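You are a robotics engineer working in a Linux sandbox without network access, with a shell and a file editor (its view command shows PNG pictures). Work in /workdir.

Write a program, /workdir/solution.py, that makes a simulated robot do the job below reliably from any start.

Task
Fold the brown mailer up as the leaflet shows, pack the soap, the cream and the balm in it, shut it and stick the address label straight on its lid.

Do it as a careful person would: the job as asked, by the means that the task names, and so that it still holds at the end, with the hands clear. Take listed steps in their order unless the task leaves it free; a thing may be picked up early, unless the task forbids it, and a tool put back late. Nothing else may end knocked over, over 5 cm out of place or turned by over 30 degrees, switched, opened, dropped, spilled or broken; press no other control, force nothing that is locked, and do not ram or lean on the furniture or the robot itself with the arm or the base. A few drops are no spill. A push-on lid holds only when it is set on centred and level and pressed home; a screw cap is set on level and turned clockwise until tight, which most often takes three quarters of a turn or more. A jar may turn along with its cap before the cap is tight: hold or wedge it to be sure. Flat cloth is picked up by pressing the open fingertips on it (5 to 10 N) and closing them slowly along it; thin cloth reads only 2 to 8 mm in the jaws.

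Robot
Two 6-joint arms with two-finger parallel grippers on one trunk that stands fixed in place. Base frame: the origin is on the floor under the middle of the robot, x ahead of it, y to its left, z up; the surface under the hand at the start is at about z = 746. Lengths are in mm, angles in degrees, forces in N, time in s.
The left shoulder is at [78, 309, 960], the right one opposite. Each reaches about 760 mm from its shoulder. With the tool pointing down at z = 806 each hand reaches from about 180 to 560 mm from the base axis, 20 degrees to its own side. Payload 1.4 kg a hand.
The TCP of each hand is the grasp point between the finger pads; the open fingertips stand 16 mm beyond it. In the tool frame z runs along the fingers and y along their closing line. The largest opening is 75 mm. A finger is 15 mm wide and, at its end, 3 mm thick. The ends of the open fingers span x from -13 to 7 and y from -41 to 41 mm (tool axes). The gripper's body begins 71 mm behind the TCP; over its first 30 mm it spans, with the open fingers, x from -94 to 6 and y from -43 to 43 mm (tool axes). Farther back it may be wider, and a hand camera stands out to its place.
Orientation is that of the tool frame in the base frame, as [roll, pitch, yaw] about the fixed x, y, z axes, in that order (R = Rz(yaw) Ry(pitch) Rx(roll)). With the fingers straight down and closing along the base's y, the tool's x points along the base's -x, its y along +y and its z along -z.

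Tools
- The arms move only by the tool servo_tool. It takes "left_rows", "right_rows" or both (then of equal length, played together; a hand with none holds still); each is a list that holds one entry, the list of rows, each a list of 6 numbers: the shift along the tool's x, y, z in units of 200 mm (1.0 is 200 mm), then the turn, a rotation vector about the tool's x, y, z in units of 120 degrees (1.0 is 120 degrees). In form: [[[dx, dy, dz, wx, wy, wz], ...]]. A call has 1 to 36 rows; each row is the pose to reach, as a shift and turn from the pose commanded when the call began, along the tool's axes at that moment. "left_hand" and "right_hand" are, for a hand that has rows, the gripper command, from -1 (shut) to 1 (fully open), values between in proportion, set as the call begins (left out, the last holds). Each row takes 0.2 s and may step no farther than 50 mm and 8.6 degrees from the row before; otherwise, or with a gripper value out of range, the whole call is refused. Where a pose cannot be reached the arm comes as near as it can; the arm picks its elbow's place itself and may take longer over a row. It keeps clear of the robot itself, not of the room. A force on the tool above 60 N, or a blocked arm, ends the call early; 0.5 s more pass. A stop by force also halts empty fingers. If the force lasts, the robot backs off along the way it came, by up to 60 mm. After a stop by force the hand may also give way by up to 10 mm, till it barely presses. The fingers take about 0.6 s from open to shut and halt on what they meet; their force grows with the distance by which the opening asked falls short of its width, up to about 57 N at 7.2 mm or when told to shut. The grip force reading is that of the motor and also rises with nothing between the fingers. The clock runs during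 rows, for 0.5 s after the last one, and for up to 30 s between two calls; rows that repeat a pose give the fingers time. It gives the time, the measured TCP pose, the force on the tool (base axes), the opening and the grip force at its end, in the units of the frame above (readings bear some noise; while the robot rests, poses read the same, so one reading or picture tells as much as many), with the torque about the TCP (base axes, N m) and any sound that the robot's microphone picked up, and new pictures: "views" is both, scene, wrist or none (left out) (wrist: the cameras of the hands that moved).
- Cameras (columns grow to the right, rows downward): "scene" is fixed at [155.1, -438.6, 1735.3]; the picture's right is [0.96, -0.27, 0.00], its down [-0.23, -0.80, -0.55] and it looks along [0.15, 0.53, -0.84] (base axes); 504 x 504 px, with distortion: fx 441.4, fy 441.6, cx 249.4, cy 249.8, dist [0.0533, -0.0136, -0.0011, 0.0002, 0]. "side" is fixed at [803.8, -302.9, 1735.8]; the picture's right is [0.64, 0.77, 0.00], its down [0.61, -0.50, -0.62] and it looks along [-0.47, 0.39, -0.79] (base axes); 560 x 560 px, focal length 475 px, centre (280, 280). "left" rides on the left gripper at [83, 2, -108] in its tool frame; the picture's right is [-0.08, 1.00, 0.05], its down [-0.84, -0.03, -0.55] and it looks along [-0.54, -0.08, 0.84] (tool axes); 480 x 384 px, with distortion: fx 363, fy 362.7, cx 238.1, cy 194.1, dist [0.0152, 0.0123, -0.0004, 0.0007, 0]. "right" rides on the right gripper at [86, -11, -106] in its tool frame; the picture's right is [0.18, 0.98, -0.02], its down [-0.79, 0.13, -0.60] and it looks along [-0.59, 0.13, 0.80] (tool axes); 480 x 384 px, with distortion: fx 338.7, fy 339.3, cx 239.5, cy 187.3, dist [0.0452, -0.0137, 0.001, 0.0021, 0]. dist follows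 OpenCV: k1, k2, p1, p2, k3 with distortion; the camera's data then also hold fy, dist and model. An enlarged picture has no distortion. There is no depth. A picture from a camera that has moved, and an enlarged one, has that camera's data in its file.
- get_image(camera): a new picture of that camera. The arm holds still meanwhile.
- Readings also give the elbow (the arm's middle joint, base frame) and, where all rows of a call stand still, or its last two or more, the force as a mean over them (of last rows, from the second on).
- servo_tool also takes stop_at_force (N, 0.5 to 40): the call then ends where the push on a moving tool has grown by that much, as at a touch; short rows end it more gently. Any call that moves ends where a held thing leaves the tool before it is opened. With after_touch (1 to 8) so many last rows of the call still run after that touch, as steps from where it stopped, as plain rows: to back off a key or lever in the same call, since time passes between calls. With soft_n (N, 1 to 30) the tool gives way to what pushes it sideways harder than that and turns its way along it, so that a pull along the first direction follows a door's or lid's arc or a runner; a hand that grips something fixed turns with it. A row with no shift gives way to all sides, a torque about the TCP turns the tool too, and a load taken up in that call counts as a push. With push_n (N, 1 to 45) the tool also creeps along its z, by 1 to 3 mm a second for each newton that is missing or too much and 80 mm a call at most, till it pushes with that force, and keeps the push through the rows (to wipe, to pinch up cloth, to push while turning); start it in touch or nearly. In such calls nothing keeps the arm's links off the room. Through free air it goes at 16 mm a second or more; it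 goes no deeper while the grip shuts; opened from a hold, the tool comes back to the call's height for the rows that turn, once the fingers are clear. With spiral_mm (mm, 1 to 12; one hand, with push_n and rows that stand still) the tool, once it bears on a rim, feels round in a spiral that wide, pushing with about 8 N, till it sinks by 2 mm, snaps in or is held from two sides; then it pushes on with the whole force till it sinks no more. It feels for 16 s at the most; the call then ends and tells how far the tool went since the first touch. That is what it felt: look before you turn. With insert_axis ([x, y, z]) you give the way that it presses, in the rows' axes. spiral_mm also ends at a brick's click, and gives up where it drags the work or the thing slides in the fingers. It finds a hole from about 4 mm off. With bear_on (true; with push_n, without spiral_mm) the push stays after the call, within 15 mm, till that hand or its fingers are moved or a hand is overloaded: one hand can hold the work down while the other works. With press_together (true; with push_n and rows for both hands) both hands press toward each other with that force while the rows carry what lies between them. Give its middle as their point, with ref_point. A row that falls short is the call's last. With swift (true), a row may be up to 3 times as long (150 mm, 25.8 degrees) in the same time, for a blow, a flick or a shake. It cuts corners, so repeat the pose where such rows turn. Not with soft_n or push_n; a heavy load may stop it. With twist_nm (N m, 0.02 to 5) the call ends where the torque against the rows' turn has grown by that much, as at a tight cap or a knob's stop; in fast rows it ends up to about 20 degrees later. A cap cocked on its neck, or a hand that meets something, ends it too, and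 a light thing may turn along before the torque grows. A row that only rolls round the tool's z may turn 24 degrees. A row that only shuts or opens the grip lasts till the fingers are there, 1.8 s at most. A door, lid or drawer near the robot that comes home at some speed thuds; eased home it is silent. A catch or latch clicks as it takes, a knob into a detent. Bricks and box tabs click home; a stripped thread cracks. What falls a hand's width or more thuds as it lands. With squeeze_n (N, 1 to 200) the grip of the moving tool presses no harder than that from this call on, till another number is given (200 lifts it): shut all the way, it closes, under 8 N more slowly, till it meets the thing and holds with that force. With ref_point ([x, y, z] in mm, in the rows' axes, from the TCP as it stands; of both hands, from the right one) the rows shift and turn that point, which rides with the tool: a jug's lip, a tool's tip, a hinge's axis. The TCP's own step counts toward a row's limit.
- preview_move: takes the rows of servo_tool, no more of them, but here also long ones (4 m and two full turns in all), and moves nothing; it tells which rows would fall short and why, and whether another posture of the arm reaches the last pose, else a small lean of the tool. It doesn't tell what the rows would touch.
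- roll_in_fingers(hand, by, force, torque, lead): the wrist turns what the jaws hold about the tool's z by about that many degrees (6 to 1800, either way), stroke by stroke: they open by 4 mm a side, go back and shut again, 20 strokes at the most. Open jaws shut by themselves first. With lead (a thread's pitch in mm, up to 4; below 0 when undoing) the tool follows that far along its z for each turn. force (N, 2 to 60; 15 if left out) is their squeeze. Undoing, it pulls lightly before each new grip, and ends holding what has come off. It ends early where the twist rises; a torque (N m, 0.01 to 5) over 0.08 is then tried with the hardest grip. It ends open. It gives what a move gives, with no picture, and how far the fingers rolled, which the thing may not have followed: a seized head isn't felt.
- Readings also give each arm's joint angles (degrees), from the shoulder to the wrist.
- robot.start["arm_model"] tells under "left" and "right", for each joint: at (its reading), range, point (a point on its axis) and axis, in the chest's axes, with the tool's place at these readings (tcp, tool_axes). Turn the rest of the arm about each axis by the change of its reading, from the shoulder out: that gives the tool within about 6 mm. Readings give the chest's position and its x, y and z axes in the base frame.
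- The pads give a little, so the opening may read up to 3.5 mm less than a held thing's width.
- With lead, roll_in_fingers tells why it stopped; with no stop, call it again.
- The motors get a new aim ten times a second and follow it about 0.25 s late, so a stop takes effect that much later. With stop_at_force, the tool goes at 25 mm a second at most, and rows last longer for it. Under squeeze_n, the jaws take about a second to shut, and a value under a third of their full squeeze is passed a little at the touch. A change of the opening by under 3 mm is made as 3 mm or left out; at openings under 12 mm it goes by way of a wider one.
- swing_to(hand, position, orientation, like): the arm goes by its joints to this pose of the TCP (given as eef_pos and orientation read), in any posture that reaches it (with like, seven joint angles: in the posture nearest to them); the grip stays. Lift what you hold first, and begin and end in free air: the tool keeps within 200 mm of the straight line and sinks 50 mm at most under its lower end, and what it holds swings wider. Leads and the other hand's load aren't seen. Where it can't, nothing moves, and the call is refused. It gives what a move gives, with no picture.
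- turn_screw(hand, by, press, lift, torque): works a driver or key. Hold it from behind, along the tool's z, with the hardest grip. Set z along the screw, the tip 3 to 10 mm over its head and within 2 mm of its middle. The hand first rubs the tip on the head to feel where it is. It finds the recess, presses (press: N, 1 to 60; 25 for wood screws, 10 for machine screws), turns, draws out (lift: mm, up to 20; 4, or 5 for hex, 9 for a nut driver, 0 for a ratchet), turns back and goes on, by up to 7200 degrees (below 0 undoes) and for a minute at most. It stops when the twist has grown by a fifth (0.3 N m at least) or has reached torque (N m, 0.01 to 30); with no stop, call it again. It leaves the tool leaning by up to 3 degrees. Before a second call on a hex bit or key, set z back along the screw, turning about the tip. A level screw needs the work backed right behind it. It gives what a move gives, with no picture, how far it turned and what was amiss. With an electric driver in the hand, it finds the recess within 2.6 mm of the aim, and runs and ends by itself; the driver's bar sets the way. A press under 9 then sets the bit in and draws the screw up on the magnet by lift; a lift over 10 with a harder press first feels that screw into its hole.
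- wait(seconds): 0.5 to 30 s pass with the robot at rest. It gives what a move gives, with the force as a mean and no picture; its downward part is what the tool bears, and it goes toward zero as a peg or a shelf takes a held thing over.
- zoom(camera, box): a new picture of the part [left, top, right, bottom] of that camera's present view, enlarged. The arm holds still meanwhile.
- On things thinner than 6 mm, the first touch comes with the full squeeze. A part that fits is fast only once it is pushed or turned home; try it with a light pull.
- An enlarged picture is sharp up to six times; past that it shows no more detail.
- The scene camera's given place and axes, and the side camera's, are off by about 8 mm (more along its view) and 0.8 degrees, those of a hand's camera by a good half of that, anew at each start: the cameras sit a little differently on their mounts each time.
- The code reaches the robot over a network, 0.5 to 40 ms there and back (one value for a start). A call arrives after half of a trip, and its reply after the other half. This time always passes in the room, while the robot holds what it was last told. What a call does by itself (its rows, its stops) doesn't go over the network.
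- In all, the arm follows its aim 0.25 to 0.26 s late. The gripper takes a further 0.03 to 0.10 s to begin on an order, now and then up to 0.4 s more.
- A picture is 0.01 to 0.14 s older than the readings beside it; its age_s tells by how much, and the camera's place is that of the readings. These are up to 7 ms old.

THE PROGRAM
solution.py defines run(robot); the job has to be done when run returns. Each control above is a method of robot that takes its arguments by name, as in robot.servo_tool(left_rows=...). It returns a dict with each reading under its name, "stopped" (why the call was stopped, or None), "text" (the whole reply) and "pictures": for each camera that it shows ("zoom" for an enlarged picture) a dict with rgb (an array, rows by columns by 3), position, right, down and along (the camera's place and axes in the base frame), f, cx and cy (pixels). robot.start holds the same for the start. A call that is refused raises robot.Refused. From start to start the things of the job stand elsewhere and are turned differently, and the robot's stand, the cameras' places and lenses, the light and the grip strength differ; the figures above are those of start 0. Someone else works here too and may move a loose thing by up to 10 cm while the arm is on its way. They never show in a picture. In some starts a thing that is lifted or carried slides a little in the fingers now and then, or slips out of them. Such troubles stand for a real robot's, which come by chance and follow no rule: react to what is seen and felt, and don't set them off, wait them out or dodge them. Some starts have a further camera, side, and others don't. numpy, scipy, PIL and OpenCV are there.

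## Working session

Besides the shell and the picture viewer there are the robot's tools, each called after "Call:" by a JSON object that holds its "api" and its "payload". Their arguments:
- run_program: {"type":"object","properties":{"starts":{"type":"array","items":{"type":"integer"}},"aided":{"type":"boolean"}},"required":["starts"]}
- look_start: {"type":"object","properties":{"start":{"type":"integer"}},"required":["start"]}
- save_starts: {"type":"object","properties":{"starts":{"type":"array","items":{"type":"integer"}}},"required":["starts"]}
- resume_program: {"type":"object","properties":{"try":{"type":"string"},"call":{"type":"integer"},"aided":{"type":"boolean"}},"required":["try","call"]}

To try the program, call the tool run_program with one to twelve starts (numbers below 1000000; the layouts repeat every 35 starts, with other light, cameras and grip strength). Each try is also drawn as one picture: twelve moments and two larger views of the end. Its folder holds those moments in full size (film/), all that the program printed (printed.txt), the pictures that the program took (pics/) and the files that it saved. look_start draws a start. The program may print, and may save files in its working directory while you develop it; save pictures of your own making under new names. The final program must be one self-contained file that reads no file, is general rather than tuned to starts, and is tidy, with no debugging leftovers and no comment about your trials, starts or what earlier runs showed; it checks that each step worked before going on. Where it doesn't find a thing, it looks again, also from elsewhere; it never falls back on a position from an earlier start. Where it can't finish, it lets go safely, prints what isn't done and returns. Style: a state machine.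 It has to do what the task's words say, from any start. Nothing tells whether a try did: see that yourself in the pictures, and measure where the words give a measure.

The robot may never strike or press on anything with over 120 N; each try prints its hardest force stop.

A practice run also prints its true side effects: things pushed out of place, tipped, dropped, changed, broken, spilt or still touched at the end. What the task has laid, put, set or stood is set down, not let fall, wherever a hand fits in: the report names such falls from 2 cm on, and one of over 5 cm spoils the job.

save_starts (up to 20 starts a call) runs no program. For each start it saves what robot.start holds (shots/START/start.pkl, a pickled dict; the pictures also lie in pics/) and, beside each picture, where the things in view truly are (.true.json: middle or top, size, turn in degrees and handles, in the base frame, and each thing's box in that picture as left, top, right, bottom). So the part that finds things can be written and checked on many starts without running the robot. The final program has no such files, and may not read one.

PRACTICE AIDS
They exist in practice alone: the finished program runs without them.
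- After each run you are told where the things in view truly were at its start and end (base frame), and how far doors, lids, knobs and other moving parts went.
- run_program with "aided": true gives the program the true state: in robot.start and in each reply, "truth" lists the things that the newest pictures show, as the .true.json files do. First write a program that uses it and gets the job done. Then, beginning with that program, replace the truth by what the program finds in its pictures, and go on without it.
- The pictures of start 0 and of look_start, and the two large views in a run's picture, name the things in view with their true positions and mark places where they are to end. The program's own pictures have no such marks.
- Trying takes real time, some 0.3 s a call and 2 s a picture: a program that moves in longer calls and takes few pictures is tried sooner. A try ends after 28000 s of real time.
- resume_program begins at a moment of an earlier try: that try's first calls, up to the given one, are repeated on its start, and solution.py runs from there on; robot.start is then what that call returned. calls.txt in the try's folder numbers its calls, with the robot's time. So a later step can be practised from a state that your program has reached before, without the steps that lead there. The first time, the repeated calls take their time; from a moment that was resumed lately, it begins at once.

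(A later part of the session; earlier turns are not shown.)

```bash
cd /workdir && wc -l src/*.py
```

```text
   164 src/a_kin.py
   312 src/b_card.py
   343 src/c_rig.py
   140 src/d_plan.py
   164 src/e_survey.py
   225 src/f_moves.py
   174 src/g_sight.py
   180 src/h_walls.py
   161 src/i_sides.py
    56 src/j_pack.py
   151 src/k_lid.py
   100 src/m_label.py
   221 src/n_job.py
   147 src/z_dev.py
  2538 total
```

```bash
cd /workdir && cat src/f_moves.py
```

```text
from e_survey import *  # DEV


# ---------------------------------------------------------------- planned moves

class Stop:
    """A place for the fingertips, on a face with this normal, while the mailer has these angles."""

    def __init__(self, point, normal, angles, skip=(), lean=180):
        self.point, self.normal, self.angles, self.skip, self.lean = point, normal, angles, skip, lean

    def poses(self, turns, spot=TIP):
        reach = np.abs(self.normal @ turns) @ vec(6.1, 1.9, 0)
        return poses_at(self.point + reach[:, None] * self.normal, turns, spot)


def fork(rim, way, opening, tilt, lean=0.0, out=0.0, up=0.0, depth=0.0):
    """Tool pose astride an edge, which lies so deep on the outer finger's pad. At tilt 90 the fingers
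    run along the panel; way tells on which side the camera is."""
    r = rot(EX, -tilt) @ rot(EY, lean) @ leaning(0, 0, 180 if way > 0 else 0)
    return rim @ frame(r, vec(0, out, up) - r @ vec(0, way * opening / 2, TIP[2] - depth))


class Mover(Bench):
    """Moves whose hand orientation is chosen by the room there is."""

    def strain(self, hand, poses, angles, opening=0.0, skip=(), mate=True, push=np.zeros(3)):
        """Per pose: 0 with ample room, 1 where the arm just touches something or a joint is at its end."""
        arm, poses = self.arms[hand], np.asarray(poses)
        q = arm.posture(poses)[0]
        cost = np.maximum((18 - arm.chain.margin(q)) / 14, (34 - q[:, 2]) / 22)
        cost = np.maximum(cost, (16 - plate_gap(arm, q, opening, push)) / 13)
        near = np.flatnonzero(cost < 1)
        cost[cost >= 1] += 3
        if not len(near):
            return cost
        centres, radii, _ = body_spheres(arm, poses[near], opening)
        want = np.full(len(radii), 20.0)
        spheres = hand_spheres(opening)
        want[:len(spheres)] = np.clip(0.2 * np.hypot(spheres[:, 0], spheres[:, 2] - TIP[2]), 0, 20)
        free = centres[..., 2].copy()
        low = free - radii < 250
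        lying = [n for n, t in folded(angles).items() if t[2, 2] > 0.999 and t[2, 3] < 1]
        free[low] = np.minimum(free[low], card_distance(centres[low], self.place, angles, lying + list(skip)))
        for place, half in self.boxes():
            free = np.minimum(free, box_distance(centres, place, half) - 4)
        lack = ((want - free + radii) / (want + 2.5)).max(-1)
        if mate:
            theirs = self.arms[other(hand)]
            there, their_radii, _ = body_spheres(theirs, theirs.goal, theirs.opening)
            big, bigger = radii > 3, their_radii > 3
            apart = sphere_gap(centres[:, big], radii[big], there[bigger], their_radii[bigger])
            lack = np.maximum(lack, (40 - apart) / 26)
        cost[near] = np.maximum(cost[near], lack)
        return np.maximum(cost, 0)

    def plan(self, hand, stops, liking=None, opening=0.0, spot=TIP, turns=None, mate=True):
        """One tool pose per stop, with much room and little turning from one to the next."""
        turns = self.place[:3, :3] @ (LEANINGS if turns is None else turns)
        extra = np.zeros(len(turns)) if liking is None else liking(turns)
        trail, total = [], None
        for stop in stops:
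            poses = stop.poses(turns, spot)
            strain = self.strain(hand, poses, stop.angles, opening, stop.skip, mate)
            good = np.flatnonzero((strain < 1.4) & (-turns[:, 2, 2] >= math.cos(math.radians(stop.lean))))
            if not len(good):
                note("no room at", len(trail), strain.min(), self.strain(hand, poses, stop.angles, opening, stop.skip, False).min())  # TRACE
                raise Failure(f"the {hand} hand has no room for its move")
            q = self.arms[hand].posture(poses[good])[0]
            cost, before = 2 * strain[good] ** 2 / (1.5 - strain[good]) + extra[good], None
            if trail:
                turn = turn_between(turns[good], trail[-1][0][:, :3, :3])
                step = turn / 150 + (turn / 50) ** 2 + 1e3 * (turn > 36)
                step += total + 1e3 * (np.abs(q[:, None, 5] - trail[-1][1][:, 5]) > 70)
                before = step.argmin(1)
                cost = cost + step.min(1)
            total = cost
            trail.append((poses[good], q, before, strain[good]))
        if total.min() > 1e3:
            raise Failure(f"the {hand} hand has no room for its move")
        i, path, worst = total.argmin(), [], []
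        for poses, _, before, strain in trail[::-1]:
            path.append(poses[i])
            worst.append(strain[i])  # TRACE
            i = None if before is None else before[i]
        note("plan", hand, [lean_of(inv(self.place) @ p) for p in path[::-1]], np.array(worst[::-1]))  # TRACE
        return path[::-1]

    def choose(self, hand, options, stages, mate=True, skip=()):
        """The option whose poses have most room. Each stage is (pose of an option, angles, opening)."""
        strains = np.array([self.strain(hand, [pose(*o) for _, o in options], angles, opening, skip, mate)
                            for pose, angles, opening in stages])
        worst = strains.max(0)
        best = np.argmin(worst ** 2 + 0.2 * strains.mean(0) + 5 * (worst >= 1) + [cost for cost, _ in options])
        note("choose", hand, options[best][1], strains[:, best])  # TRACE
        if worst[best] >= 0.8: k = stages[strains[:, best].argmax()]; "MOCK" in globals() and draw(self, {hand: k[0](*options[best][1])}, k[1], {hand: k[2]}); note(why(self, hand, k[0](*options[best][1]), k[1], k[2], skip))  # TRACE
        if worst[best] >= 1.3:
            raise Failure(f"the {hand} hand has no room for its move")
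        return options[best][1]

    def lookout(self, hand, points, way, distance):
        """A pose from which the hand's camera sees the points clear of the fingers, from about this way and distance."""
        arm = self.arms[hand]
        eye = arm.eye()
        sight = eye[:3, :3] @ unit(vec(0, -0.2, 1))
        off = np.degrees(np.arccos(np.clip(-(LEANINGS @ sight) @ unit(way), -1, 1)))
        turns, off = LEANINGS[off < 50], off[off < 50]
        scales, middle = (1, 0.8, 1.3), (points.min(0) + points.max(0)) / 2
        poses = np.vstack([poses_at(middle, turns, eye[:3, 3] + k * distance * sight) for k in scales])
        q = arm.posture(poses)[0]
        cost = np.concatenate([(off / 20) ** 2 + 3 * abs(k - 1) for k in scales])
        cost += np.linalg.norm((q - arm.q) * LEVER, axis=1) / 500 + 1e3 * ((arm.chain.margin(q) < 6) | (q[:, 2] < 20))
        eyes, tip = poses @ eye, apply(inv(eye), TIP)
        x, y, z = np.moveaxis((points - eyes[:, None, :3, 3]) @ eyes[:, :3, :3], -1, 0)
        behind_fingers = np.abs(x / z - tip[0] / tip[2]) < 0.05 + 0.75 * (y / z - tip[1] / tip[2])
        cost += 6 * ((np.abs(x) > 0.62 * z) | (np.abs(y) > 0.49 * z) | behind_fingers).mean(1)
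        for part in np.array_split(np.argsort(cost)[:600], 10):
            good = part[(self.room(hand, poses[part], arm.opening).min(-1) > 25) & (cost[part] < 1e3)]
            if len(good):
                return poses[good[0]]
        raise Failure(f"the {hand} hand has no room to look")

    def panel(self, name, angles=None):
        return self.place @ folded(self.angles if angles is None else angles)[name]

    def face(self, panel, point, angles=None):
        """Where a point of a panel lies, and the normal of the panel's inner face."""
        t = self.panel(panel, angles)
        return apply(t, point), t[:3, 2]

    def rim(self, panel, point, heading, angles=None):
        """A frame on a panel's edge: x along the edge, y outward, z off the inner face."""
        return self.panel(panel, angles) @ placed(*point, heading - 90)

    def shape(self, changes):
        return {**self.angles, **changes}

    def hold(self, hand, u, spots, force, shapes=(), opening=0.0):
        """Press the mailer on the table at one of these spots across it, clear of the shapes that it is to take.

        Open fingers keep it from turning.
        """
        outboard = abs(spots[0]) > WIDTH
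        if outboard:
            self.angles.update({f"{hand} {part}": 0.0 for part in ("outer", "top", "inner")})
        turns = self.place[:3, :3] @ (STANCES if opening else LEANINGS[LEANINGS[:, 2, 2] < -0.7])
        poses = np.vstack([Stop(apply(self.place, (u, v, THICK)), EZ, self.angles).poses(turns) for v in spots])
        strain = np.max([self.strain(hand, poses, self.shape(a), opening, (), False, -force * EZ)
                         for a in shapes or [{}]], 0)
        centres, radii, _ = body_spheres(self.arms[hand], poses, opening)
        across = (radii - SIGN[hand] * apply(inv(self.place), centres)[..., 1]).max(1)
        cost = 3 * strain ** 2 + across / 60 + 2 * (1 + poses[:, 2, 2])
        pose = poses[cost.argmin()]
        note("hold", hand, lean_of(inv(self.place) @ pose), strain[cost.argmin()])  # TRACE
        if strain[cost.argmin()] >= 0.9: note(why(self, hand, pose, self.shape((shapes or [{}])[-1]), opening)); "MOCK" in globals() and draw(self, {hand: pose}, self.shape((shapes or [{}])[-1]), {hand: opening})  # TRACE
        if strain[cost.argmin()] >= 1.3:
            raise Failure(f"the {hand} hand has no room to hold the mailer")
        raised = math.tan(math.radians(self.angles.get("bottom" if u > -DEPTH else "front", 0))) * abs(u + DEPTH)
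        self.release(hand)
        self.go(hand, shifted(pose, (20 + raised) * EZ), opening, [pose], 40)
        self.holds[hand] = "flap" if outboard else "face"
        self.rig.press(hand, -force * EZ)

    def slide(self, points, places, force=9):
        """Press on the mailer at a point for each hand, and slide it over the table through these places."""
        stages = [self.place]
        for place in places:
            a, n = stages[-1], steps_between(stages[-1], place, 10, 3)
            stages += [blend(a, place, (i + 1) / n) for i in range(n)]
        paths, pushes = {}, {}
        for hand, point in points.items():
            turns = np.array([leaning(h, t, 180 - SIGN[hand] * s) for t in (0, 10, 20, 30, 40)
                              for h in range(0, 360 if t else 1, 30) for s in (0, 20, 40)])
            stops = [Stop(apply(p, point), EZ, self.angles) for p in stages]
            strain = np.max([self.strain(hand, stop.poses(turns), self.angles, 0, PANELS, False, -force * EZ)
                             for stop in stops[::4] + stops[-1:]], 0)
            best = np.argmin(3 * strain ** 2 + 3 * turns[:, 2, 2] + SIGN[hand] * turns[:, 1, 2] + turns[:, 0, 0])
            note("slide", hand, lean_of(turns[best]), strain[best])  # TRACE
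            if strain[best] >= 1.3:
                raise Failure(f"the {hand} hand has no room to slide the mailer")
            paths[hand] = [stop.poses(turns[best:best + 1])[0] for stop in stops]
            pushes[hand] = np.array([force * (0.3 * unit(b[:3, 3] - a[:3, 3] - 0.5 * EZ) - EZ)
                                     for a, b in zip(paths[hand], paths[hand][1:])])
            self.go(hand, shifted(paths[hand][0], 20 * EZ), 0, paths[hand][:1], 40)
            self.rig.press(hand, -force * EZ)
        count, extra = len(stages) - 1, {hand: np.zeros(3) for hand in paths}
        for rows in np.array_split(np.arange(count), math.ceil(count / 3)) + [[count - 1]]:
            self.rig.play({h: [paths[h][i + 1] for i in rows] for h in paths}, None, {h: pushes[h][rows] + extra[h] for h in paths})
            extra = {h: np.clip(extra[h] + 0.6 * self.arms[h].lag() * vec(1, 1, 0), -0.3 * force, 0.3 * force) for h in paths}
            for h in paths: st(self, "slide %s" % extra[h], h)  # TRACE
        self.place = stages[-1]
        self.rig.play({hand: [shifted(path[-1], z * EZ) for z in (0, 0, 5, 15, 30)] for hand, path in paths.items()})

    def lift_off(self, hand, height=25):
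        self.rig.press(hand, np.zeros(3), 2)
        self.rig.line(hand, [shifted(self.arms[hand].goal, height * EZ)], 60)

    def release(self, hand):
        """End this hand's hold on the mailer, if it has one."""
        hold = self.holds.pop(hand, None)
        if hold in ("face", "flap"):
            self.lift_off(hand, 14)
        elif hold:
            self.rig.press(hand, np.zeros(3), 1)
            self.rig.grip(hand, 30, 2)
            self.rig.line(hand, [shifted(self.arms[hand].goal, (HEIGHT + 16 - self.arms[hand].tip[2]) * EZ)])

    def shove(self, hand, poses, pushes, speed=60, grip=None):
        """Go through the poses while the fingertips exert the push that belongs to each."""
        arm = self.arms[hand]
        if DEV.get("step") and len(poses) > 2: return [(self.shove(hand, [p], [f], speed, grip), st(self, "step", hand, DEV["step"](arm))) for p, f in zip(poses, pushes)]  # TRACE
        path, forces = [arm.goal], [arm.push]
        for pose, push in zip(poses, pushes):
            leg = through(path[-1], [pose], speed)
            path += leg
            forces += list(np.linspace(forces[-1], push, len(leg) + 1)[1:])
        self.rig.play({hand: path[1:]}, None if grip is None else {hand: grip}, {hand: forces[1:]})

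    def guide(self, hand, poses, pushes, speed=40, extra=np.zeros(3)):
        """Shove through the poses one by one, and add to the pushes what it takes to keep up."""
        for pose, push in zip(poses, pushes):
            self.shove(hand, [pose], [push + extra], speed)
            extra = np.clip(extra + 0.6 * self.arms[hand].lag(), -2.5, 2.5)
            st(self, "guide %s" % extra, hand)  # TRACE
        return extra
```

```bash
cd /workdir && cat src/n_job.py src/h_walls.py
```

```text
from m_label import *  # DEV


# ---------------------------------------------------------------- the job

# Room (mm) that the flat blank should keep from each thing, and how much that matters.
ELBOW_ROOM = [("feeder", 14, 1.0), ("feeder", 48, 0.03), ("leaflet", 8, 1.0)] + [(n, *k) for n in CARTONS for k in ((60, 0.1), (115, 0.005))]


class Job(Labeller):
    """The state machine. Each state does a step, checks it and names the state that follows."""

    TRIES = 4

    def __init__(self, robot):
        super().__init__(robot)
        self.state, self.visits = ("survey",), Counter()
        self.nearest = 0.0

    def run(self):
        while self.state != ("done",) and self.visits[self.state] < self.TRIES:
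            if enter(self): return  # TRACE
            self.visits[self.state] += 1
            try:
                self.state = getattr(self, "state_" + self.state[0])(*self.state[1:])
            except (Failure, self.rig.robot.Refused) as trouble:
                print(f"{' '.join(self.state)}: {trouble}")
                if failed(self, trouble): return  # TRACE
                self.let_go()
        self.let_go()
        print("The mailer is packed, shut and labelled." if self.state == ("done",) else
              f"Not done: the step '{' '.join(self.state)}' and all that follows it.")

    def let_go(self):
        """Free both hands and draw them back."""
        for hand in sorted(HANDS, key=lambda h: h in self.holds):
            arm = self.arms[hand]
            arm.load = []
            for step in (lambda: self.release(hand), lambda: self.rig.grip(hand, max(arm.opening + 8, 26), squeeze_n=200),
                         lambda: self.park(hand)):
                try:
                    step()
                except (Failure, self.rig.robot.Refused) as trouble:
                    print(f"letting go: {trouble}")

    def crowding(self, spots, yaw):
        """How badly the flat blank would lack room at each of these spots."""
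        rim = cut_edges({})[0][::3] @ rot(EZ, yaw).T + spots[:, None]
        return 0.3 * np.maximum(self.nearest - spots[:, 0], 0) ** 2 + sum(
            weight * np.maximum(room - box_distance(rim, *self.obstacles[name]).min(1), 0) ** 2
            for name, room, weight in ELBOW_ROOM)

    def folding_place(self):
        """Where the blank has room and the left hand can get under its lid: the farther left, the more it is turned."""
        options = []
        for y in range(-150, 96, 5):
            spots, yaw = np.array([(x, y, 0) for x in range(370, 451, 5)]), np.clip(13 + 0.13 * y, 4, 24)
            cost = self.crowding(spots, yaw) + ((spots[:, 0] - 400) / 25) ** 2 + ((y + 70) / 30) ** 2
            options.append((cost.min(), *spots[cost.argmin(), :2], yaw))
        note("folding place", np.array(min(options)))  # TRACE
        return placed(*min(options)[1:])

    def way_to(self, goal):
        """Places that lead the flat blank to the goal past its neighbours."""
        count = steps_between(self.place, goal, 100, 16)
        offsets = plan_grid((-60, -60), (61, 61), 6, 0).reshape(-1, 3)
        places = [blend(self.place, goal, i / count) for i in range(1, count)]
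        costs = [self.crowding(p[:3, 3] + offsets, heading_of(p)) + (offsets ** 2).sum(1) / 100 for p in places]
        return [shifted(p, offsets[cost.argmin()]) for p, cost in zip(places, costs)] + [goal]

    def box_place(self, room, yaw, low, high):
        """A place for the box with this room to the feeder, between these bounds of y."""
        return placed(max(385, self.nearest - 45), np.clip(corners(self.obstacles["feeder"])[:, 1].max() + room, low, high), yaw)

    def state_survey(self):
        self.park(*HANDS)
        if not self.find_blank():
            raise Failure("the blank is not in sight")
        anchor(self)  # TRACE
        x, y = self.place[:2, 3]
        self.nearest = x - 28
        self.obstacles = {"right": Block(placed(400, y - 530, 0), vec(400, 300, 80)),
                          "left": Block(placed(400, y + 530, 0), vec(400, 300, 30)),
                          "leaflet": Block(placed(x + 400, y, 0), vec(110, 400, 230))}
        self.calibrate("right")
        self.find_label(self.beside("right"))
        self.park("right")
        self.calibrate("left")
        self.find_leaflet("left")
        self.find_cartons(CARTONS, self.beside("left"))
        del self.obstacles["left"]
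        return "align",

    def state_align(self):
        goal = self.folding_place()
        for attempt in range(4):
            self.look("left", "left inner", "lid")
            if steps_between(self.place, goal, 7 + 3 * attempt, 2.5 + attempt / 2) == 1:
                return "tip",
            across = rot(EZ, -heading_of(blend(self.place, goal, 0.5)))[:, 1]
            self.slide({h: vec(10, 0, THICK) + 125 * s * across for h, s in SIGN.items()}, self.way_to(goal))
            self.park("right")
        raise Failure("the blank does not slide to its place")

    def state_tip(self):
        self.tip_up()
        self.look("left", "lid", "left wing")
        return ("prop",) if self.angles["bottom"] > 8 else ("tip",)

    def state_prop(self):
        self.raise_back()
        self.look("right", "lid", "right inner")
        return ("back",) if self.angles["back"] > 30 else ("tip",)

    def state_back(self):
        self.hold_flap()
        self.set_back()
        self.look("left", "back", "left back ear", "left front ear")
        return ("front",) if self.angles["back"] > 80 else ("back",)

    def state_front(self):
        self.hold_flap()
        self.set_front()
        self.look("left", "back", "left back ear", "left front ear")
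        return ("ear", "left", "back") if self.angles["front"] > 75 else ("front",)

    def state_ear(self, side, wall):
        self.hold_flap() if side == "left" else self.take_side("left")
        self.fold_ear(side, wall)
        self.look(side, "back", side + " front ear", side + " outer")
        if self.angles[f"{side} {wall} ear"] < 87:
            return "ear", side, wall
        return ("ear", side, "front") if wall == "back" else ("flap", side)

    def state_flap(self, side):
        self.take_front("right", [{"back": 88}]) if side == "left" else self.take_side("left")
        if side == "left":
            self.square_back(side)
        self.look(side, "back", side + " inner")
        self.raise_flap(side)
        self.look(side, "back", side + " inner")
        return ("roll", side) if self.angles[side + " outer"] > 20 else ("flap", side)

    def state_roll(self, side):
        self.take_front("right") if side == "left" else self.take_side("left")
        if heading_of(self.place) > 8:
            self.carry(other(side), placed(max(self.place[0, 3], 405), self.place[1, 3] + 15, 0))
            self.look(side, "back", side + " inner")
        self.roll_flap(side)
        self.release(other(side))
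        self.park(other(side))
        if side == "right":
            return "turn",
        self.carry(side, self.box_place(340, 0, -60, min(self.place[1, 3] + 120, 150)))
        self.look("right", "back", "right back ear", "right front ear")
        return "ear", "right", "back"

    def state_turn(self):
        self.take_side("right")
        self.carry("right", self.box_place(210, 40, -30, 60))
        self.release("right")
        self.park("right")
        self.look("left", "back")
        return "pack", "cream"

    def state_pack(self, name):
        self.find_cartons([name], self.around(self.obstacles[name], 260) + self.beside("left"))
        self.pack(name, THICK + (name == "soap") * 19)
        self.look("left", "back")
        rest = [n for n in CARTONS if n not in self.packed]
        return ("pack", rest[0]) if rest else ("face",)

    def state_face(self):
        self.take_side("right")
        self.carry("right", self.box_place(175, 0, -40, 60))
        self.look("left", "lid", "left wing")
        return "wing", "left"

    def state_wing(self, side):
        wing = side + " wing"
        self.take_side(other(side))
        if side in self.holds:
            self.release(side)
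            self.park(side)
            self.carry("left", self.box_place(210, 0, 25, 60))
            self.look(side, "lid", wing)
        if self.angles.get(wing, 0) < 35:
            self.turn_wing(side)
            self.look(side, "lid", wing)
        if self.angles[wing] < 82:
            self.pinch_wing(side)
            self.look(side, "lid", wing, "tuck")
        if self.angles[wing] < 82:
            return "wing", side
        return ("wing", "right") if side == "left" else ("tuck",)

    def state_tuck(self):
        self.take_side("left")
        self.break_tuck("right")
        self.look("right", "lid", "tuck")
        return ("lid",) if self.angles["tuck"] > 28 else ("tuck",)

    def state_lid(self):
        self.take_side("left")
        self.shut_lid("right")
        self.park("left")
        self.look("right", "lid")
        if self.angles["lid"] < 87:
            raise Failure("the lid has sprung open")
        return "label",

    def state_label(self):
        self.find_label(self.around(self.label, 230) + self.beside("right"))
        self.stick_label()
        self.look("right", "lid")
        note(lab(), lab("brown mailer"), tr("lid"))  # TRACE
        return "done",


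def run(robot):
    Job(robot).run()
from g_sight import *  # DEV


# ---------------------------------------------------------------- front and back walls, ears

OVERBEND, SET_AT = 140.0, 150.0


class WallFolder(Looker):
    """Card springs back by about two fifths, so each crease is held far beyond square until it sets."""

    def flap_rim(self, side, u, outer=0.0, roll=0.0):
        angles = {side + " outer": outer, side + " top": roll / 2, side + " inner": roll / 2}
        return self.rim(side + " inner", (u, SIGN[side] * INNER_END), SIGN[side] * 90, angles)

    def pry(self, hand):
        """Get a fingertip under the side flap: rub its edge up a little, then slide in along the table."""
        arm, way, opening = self.arms[hand], SIGN[hand], 50
        rim, spot = self.flap_rim(hand, -2), vec(0, way * opening / 2, TIP[2])
        inward = -rim[:3, 1]

        def at(out, up, tilt):
            return fork(rim, way, opening, tilt, 0, out, up + 1.9 * math.sin(math.radians(tilt)))

        def table():
            self.rig.press(hand, -3 * EZ, 2)
            return apply(arm.pose, spot)[2] - apply(arm.goal, spot)[2] + 0.3

        self.go(hand, at(5, 22, 12), opening, [at(5, 0, 12)], 40)
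        z = table()
        steps = ([(5, 0.6, 0, 0)] * 2 + [(3, 0.6, 0, 0), (1, 0.6, 1, 0)] + [(-0.5, 0.6, 2, 0)] * 2
                 + [(-0.5, 0, 2.5, -4)] * 2 + [(-0.5, 0, 4.5, -1)] * 2 + [(-0.5, k, 4.5, 0.3) for k in (3, 6, 9, 12, 12)])
        self.rig.play({hand: [at(out, z + up, 12) for out, up, _, _ in steps]}, None,
                      {hand: [push * inward + lift * EZ for _, _, push, lift in steps]})
        st(self, "rubbed", hand, spot)  # TRACE
        self.rig.line(hand, [at(6, 11, 12), at(6, 8, 45), at(6, 0, 45)], 50)
        z = table()
        self.rig.play({hand: [at(out, z, 45) for out in (6, 4, 2, 0, -2, -4, -6, -7)]}, None,
                      {hand: [0 * inward, inward, 2 * inward - 0.3 * EZ]})
        st(self, "wedged", hand, spot)  # TRACE

    def tipping(self, angle):
        return self.panel("bottom", {"bottom": angle}) @ inv(self.place)

    def tip_up(self):
        """Take the left flap and swing the blank up round its front crease, so that the lid leaves the table."""
        hand = "left"

        def grasp(roll, lean, opening=THICK):
            return fork(self.flap_rim(hand, 28, 0, roll), 1, opening, 90, lean, depth=24)

        roll, lean, swing = self.choose(
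            hand, [(r / 200 + abs(b - 20) / 100 - a / 25, (r, b, a))
                   for r in range(40, 91, 10) for b in range(0, 56, 5) for a in (55, 60, 65)],
            [(lambda r, b, a, k=k: self.tipping(k * a) @ grasp(r if k else 40, b), {}, THICK) for k in (0, 0.01, 0.5, 1)],
            mate=False)
        self.hold("right", -2, [-45], 24)
        self.pry(hand)
        self.rig.line(hand, [fork(self.flap_rim(hand, -2), 1, 50, 48, 0, -18, 9),
                             shifted(grasp(40, lean, 50), -9 * EZ)], 40)
        st(self, "under", hand)  # TRACE
        self.rig.play({hand: [shifted(grasp(40, lean, w), -k * EZ)
                              for w, k in ((34, 9), (18, 9), (3, 8), (3, 4), (3, 0))]}, {hand: 0})
        st(self, "gripped", hand)  # TRACE
        if self.arms[hand].opening < 1:
            raise Failure("the side flap did not come off the table")
        self.rig.line(hand, [grasp(r, lean) for r in np.arange(40, roll + 1, 10)], 50)
        self.hold("right", -88, [-45], 18, [{}, {"bottom": swing}])
        self.rig.line(hand, [self.tipping(a) @ grasp(roll, lean) for a in np.arange(5, swing + 1, 5)], 60)
        st(self, "swung", hand)  # TRACE
        self.rig.call("wait", seconds=6)
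        self.rig.line(hand, [self.tipping(a) @ grasp(roll, lean) for a in np.arange(swing - 5, 24, -5)], 60)
        self.rig.grip(hand, 30)
        self.rig.line(hand, [backed(self.arms[hand].goal, 50)])
        st(self, "released", hand)  # TRACE
        self.angles["bottom"] = 22

    def behind(self, panel, point, changes, off=0.0):
        """A stop on the outer face of a panel, in the shape that the mailer has after these changes."""
        angles = self.shape(changes)
        place, normal = self.face(panel, (*point, -off), angles)
        return Stop(place, -normal, angles)

    def raise_back(self):
        """Prop the lid on the left fingers, press the bottom down and swing the back wall upright."""
        stops = [self.behind("lid", (138, v), {"left wing": w}, off) for v, w, off in ((150, 0, 16), (114, 10, 16), (78, 40, 4))]
        stops += [self.behind("lid", (150, 78), {"bottom": 0, "back": a, "left wing": w})
                  for a, w in ((44, 40), (62, 20), (80, 0), (98, 0))]
        outside, under, *poses = self.plan("left", stops, mate=False)
        self.go("left", outside, 0, [under, shifted(poses[0], -6 * EZ), poses[0]])
        self.hold("right", -15, [25], 26, [{"bottom": 0, "front": 27, "back": a} for a in (90, 100)])
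        self.angles.update(bottom=0, front=27, back=50)
        self.shove("left", poses[1:], [-2.5 * s.normal for s in stops[3:]], 35)
        st(self, "raised", "left")  # TRACE
        self.rig.call("wait", seconds=6)
        self.rig.line("left", poses[-2:0:-1], 80)
        self.release("right")
        st(self, "let go", "left")  # TRACE

    def crease(self, hand, panel, point, shapes, force, seconds, rest):
        """Push on a panel's outer face so that the mailer goes through these shapes, and ease back to one of them."""
        stops = [self.behind(panel, point, a, 10 * (i == 0)) for i, a in enumerate(shapes)]
        poses = self.plan(hand, stops)
        self.go(hand, poses[0], 0)
        self.shove(hand, poses, [-force * s.normal * min(1, i / 3) for i, s in enumerate(stops)], 35)
        st(self, panel, hand)  # TRACE
        self.rig.call("wait", seconds=seconds)
        self.rig.line(hand, poses[rest:-1][::-1], 45)
        st(self, panel, hand)  # TRACE

    def square_back(self, hand):
        self.crease(hand, "lid", (175, SIGN[hand] * 70), [{"back": self.angles["back"]}, {"back": 91}], 2.5, 0.5, 0)
        self.angles["back"] = 88

    def bear_down(self, hand, wall, spot=TIP):
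        """Press a wall on over while its ears give way, and keep it there until its crease has set."""
        arm, force = self.arms[hand], 20.0
        push = unit(self.panel(wall, {wall: OVERBEND})[:3, 2] - 2.2 * EZ)
        for _ in range(8):
            self.rig.press(hand, force * push, 5)
            u, _, z = apply(inv(self.place) @ arm.pose, spot)
            along = DEPTH + (u if wall == "front" else -u)
            angle = 180 - math.degrees(math.atan2(z - 5, along))
            st(self, f"{wall} {force:.0f} N {angle:.0f}", hand)  # TRACE
            force = np.clip(force + np.clip(1.3 * (SET_AT - angle), -7, 5) - 1.5, 5, 30)
        self.rig.press(hand, 3 * push, 3)
        self.angles.update({wall: 88, f"left {wall} ear": -14, f"right {wall} ear": -14})

    def hold_flap(self):
        if self.holds.get("right") != "flap":
            self.hold("right", 0, [-188], 36, [{"back": a} for a in range(70, 145, 8)], 72)

    def set_back(self):
        now = self.angles["back"]
        steps = np.linspace(now, OVERBEND - 4, 1 + math.ceil((OVERBEND - now) / 25))
        stops = [self.behind("lid", (144, 72), {"back": a}, 9 * (a == now)) for a in steps]
        stops += [self.behind("lid", (128, 55), {"back": OVERBEND}), self.behind("back", (113, 35), {"back": OVERBEND + 4})]
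        stops[-1].lean = 15
        poses = self.plan("left", stops)
        self.go("left", poses[0], 0)
        self.shove("left", poses, [-s.normal * 4 * min(1, (s.angles["back"] - now) / 90) for s in stops], 35)
        st(self, "back", "left")  # TRACE
        self.bear_down("left", "back")
        self.rig.line("left", poses[max(0, np.searchsorted(steps, 82) - 1):-1][::-1], 80)
        st(self, "back", "left")  # TRACE

    def set_front(self):
        """Carry the front wall's edge up on an open finger, then push it on over with the fingertip."""
        hand, opening = "left", 26
        crease = self.rim("bottom", (-DEPTH, 26), 180)
        steps = [self.angles["front"] - 8] + [a for a in range(40, 146, 15) if a > self.angles["front"] + 5]

        def at(way, tilt, lean, angle, out=0.0):
            edge = 62.6 * vec(math.cos(math.radians(angle)), math.sin(math.radians(angle))) + (0, MID)
            slope = math.radians(max(angle, 90 - tilt))
            tip = edge - 11 * vec(math.cos(slope), math.sin(slope))
            return fork(crease, way, opening, tilt, lean, tip[0] + MID + out, max(tip[1], 5))

        pick = self.choose(
            hand, [(abs(t - 20) / 40 + abs(b) / 100, (w, t, b)) for w in (1, -1) for t in (8, 14, 20) for b in (-20, 0, 20)],
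            [(lambda w, t, b, a=a: at(w, t, b, a, 6), self.shape({"front": 0}), opening) for a in (steps[0], 90, 145)])
        first = at(*pick, steps[0], 6)
        self.go(hand, shifted(first, 40 * EZ), opening, [first])
        poses = [at(*pick, a) for a in steps]
        self.shove(hand, poses, [max(0, a - 25) / 24 * self.panel("front", {"front": a})[:3, 2] for a in steps], 11)
        st(self, "front", hand)  # TRACE
        self.bear_down(hand, "front", vec(0, pick[0] * opening / 2, TIP[2]))
        self.rig.line(hand, [at(*pick, a) for a in (130, 110, 90, 70)] + [shifted(at(*pick, 70), 30 * EZ)], 80)
        st(self, "front", hand)  # TRACE

    def fold_ear(self, side, wall):
        """The push is low on the ear, so that it hardly tips the wall that carries it."""
        ear, end = f"{side} {wall} ear", 157
        now, upright = self.angles.get(ear, 0.0), self.angles[wall]
        steps = np.linspace(now, end, 1 + math.ceil((end - now) / 24))
        sunk = min(upright, 76) if ear == "left back ear" else upright
        shapes = [{ear: a, wall: np.interp(a, (90, end), (upright, sunk))} for a in steps]
        point = (70 if wall == "back" else -68, SIGN[side] * 139)
        self.crease(side, ear, point, shapes, 2.0, 8, max(0, np.searchsorted(steps, 86) - 1))
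        self.angles.update({ear: 93, wall: sunk})
```

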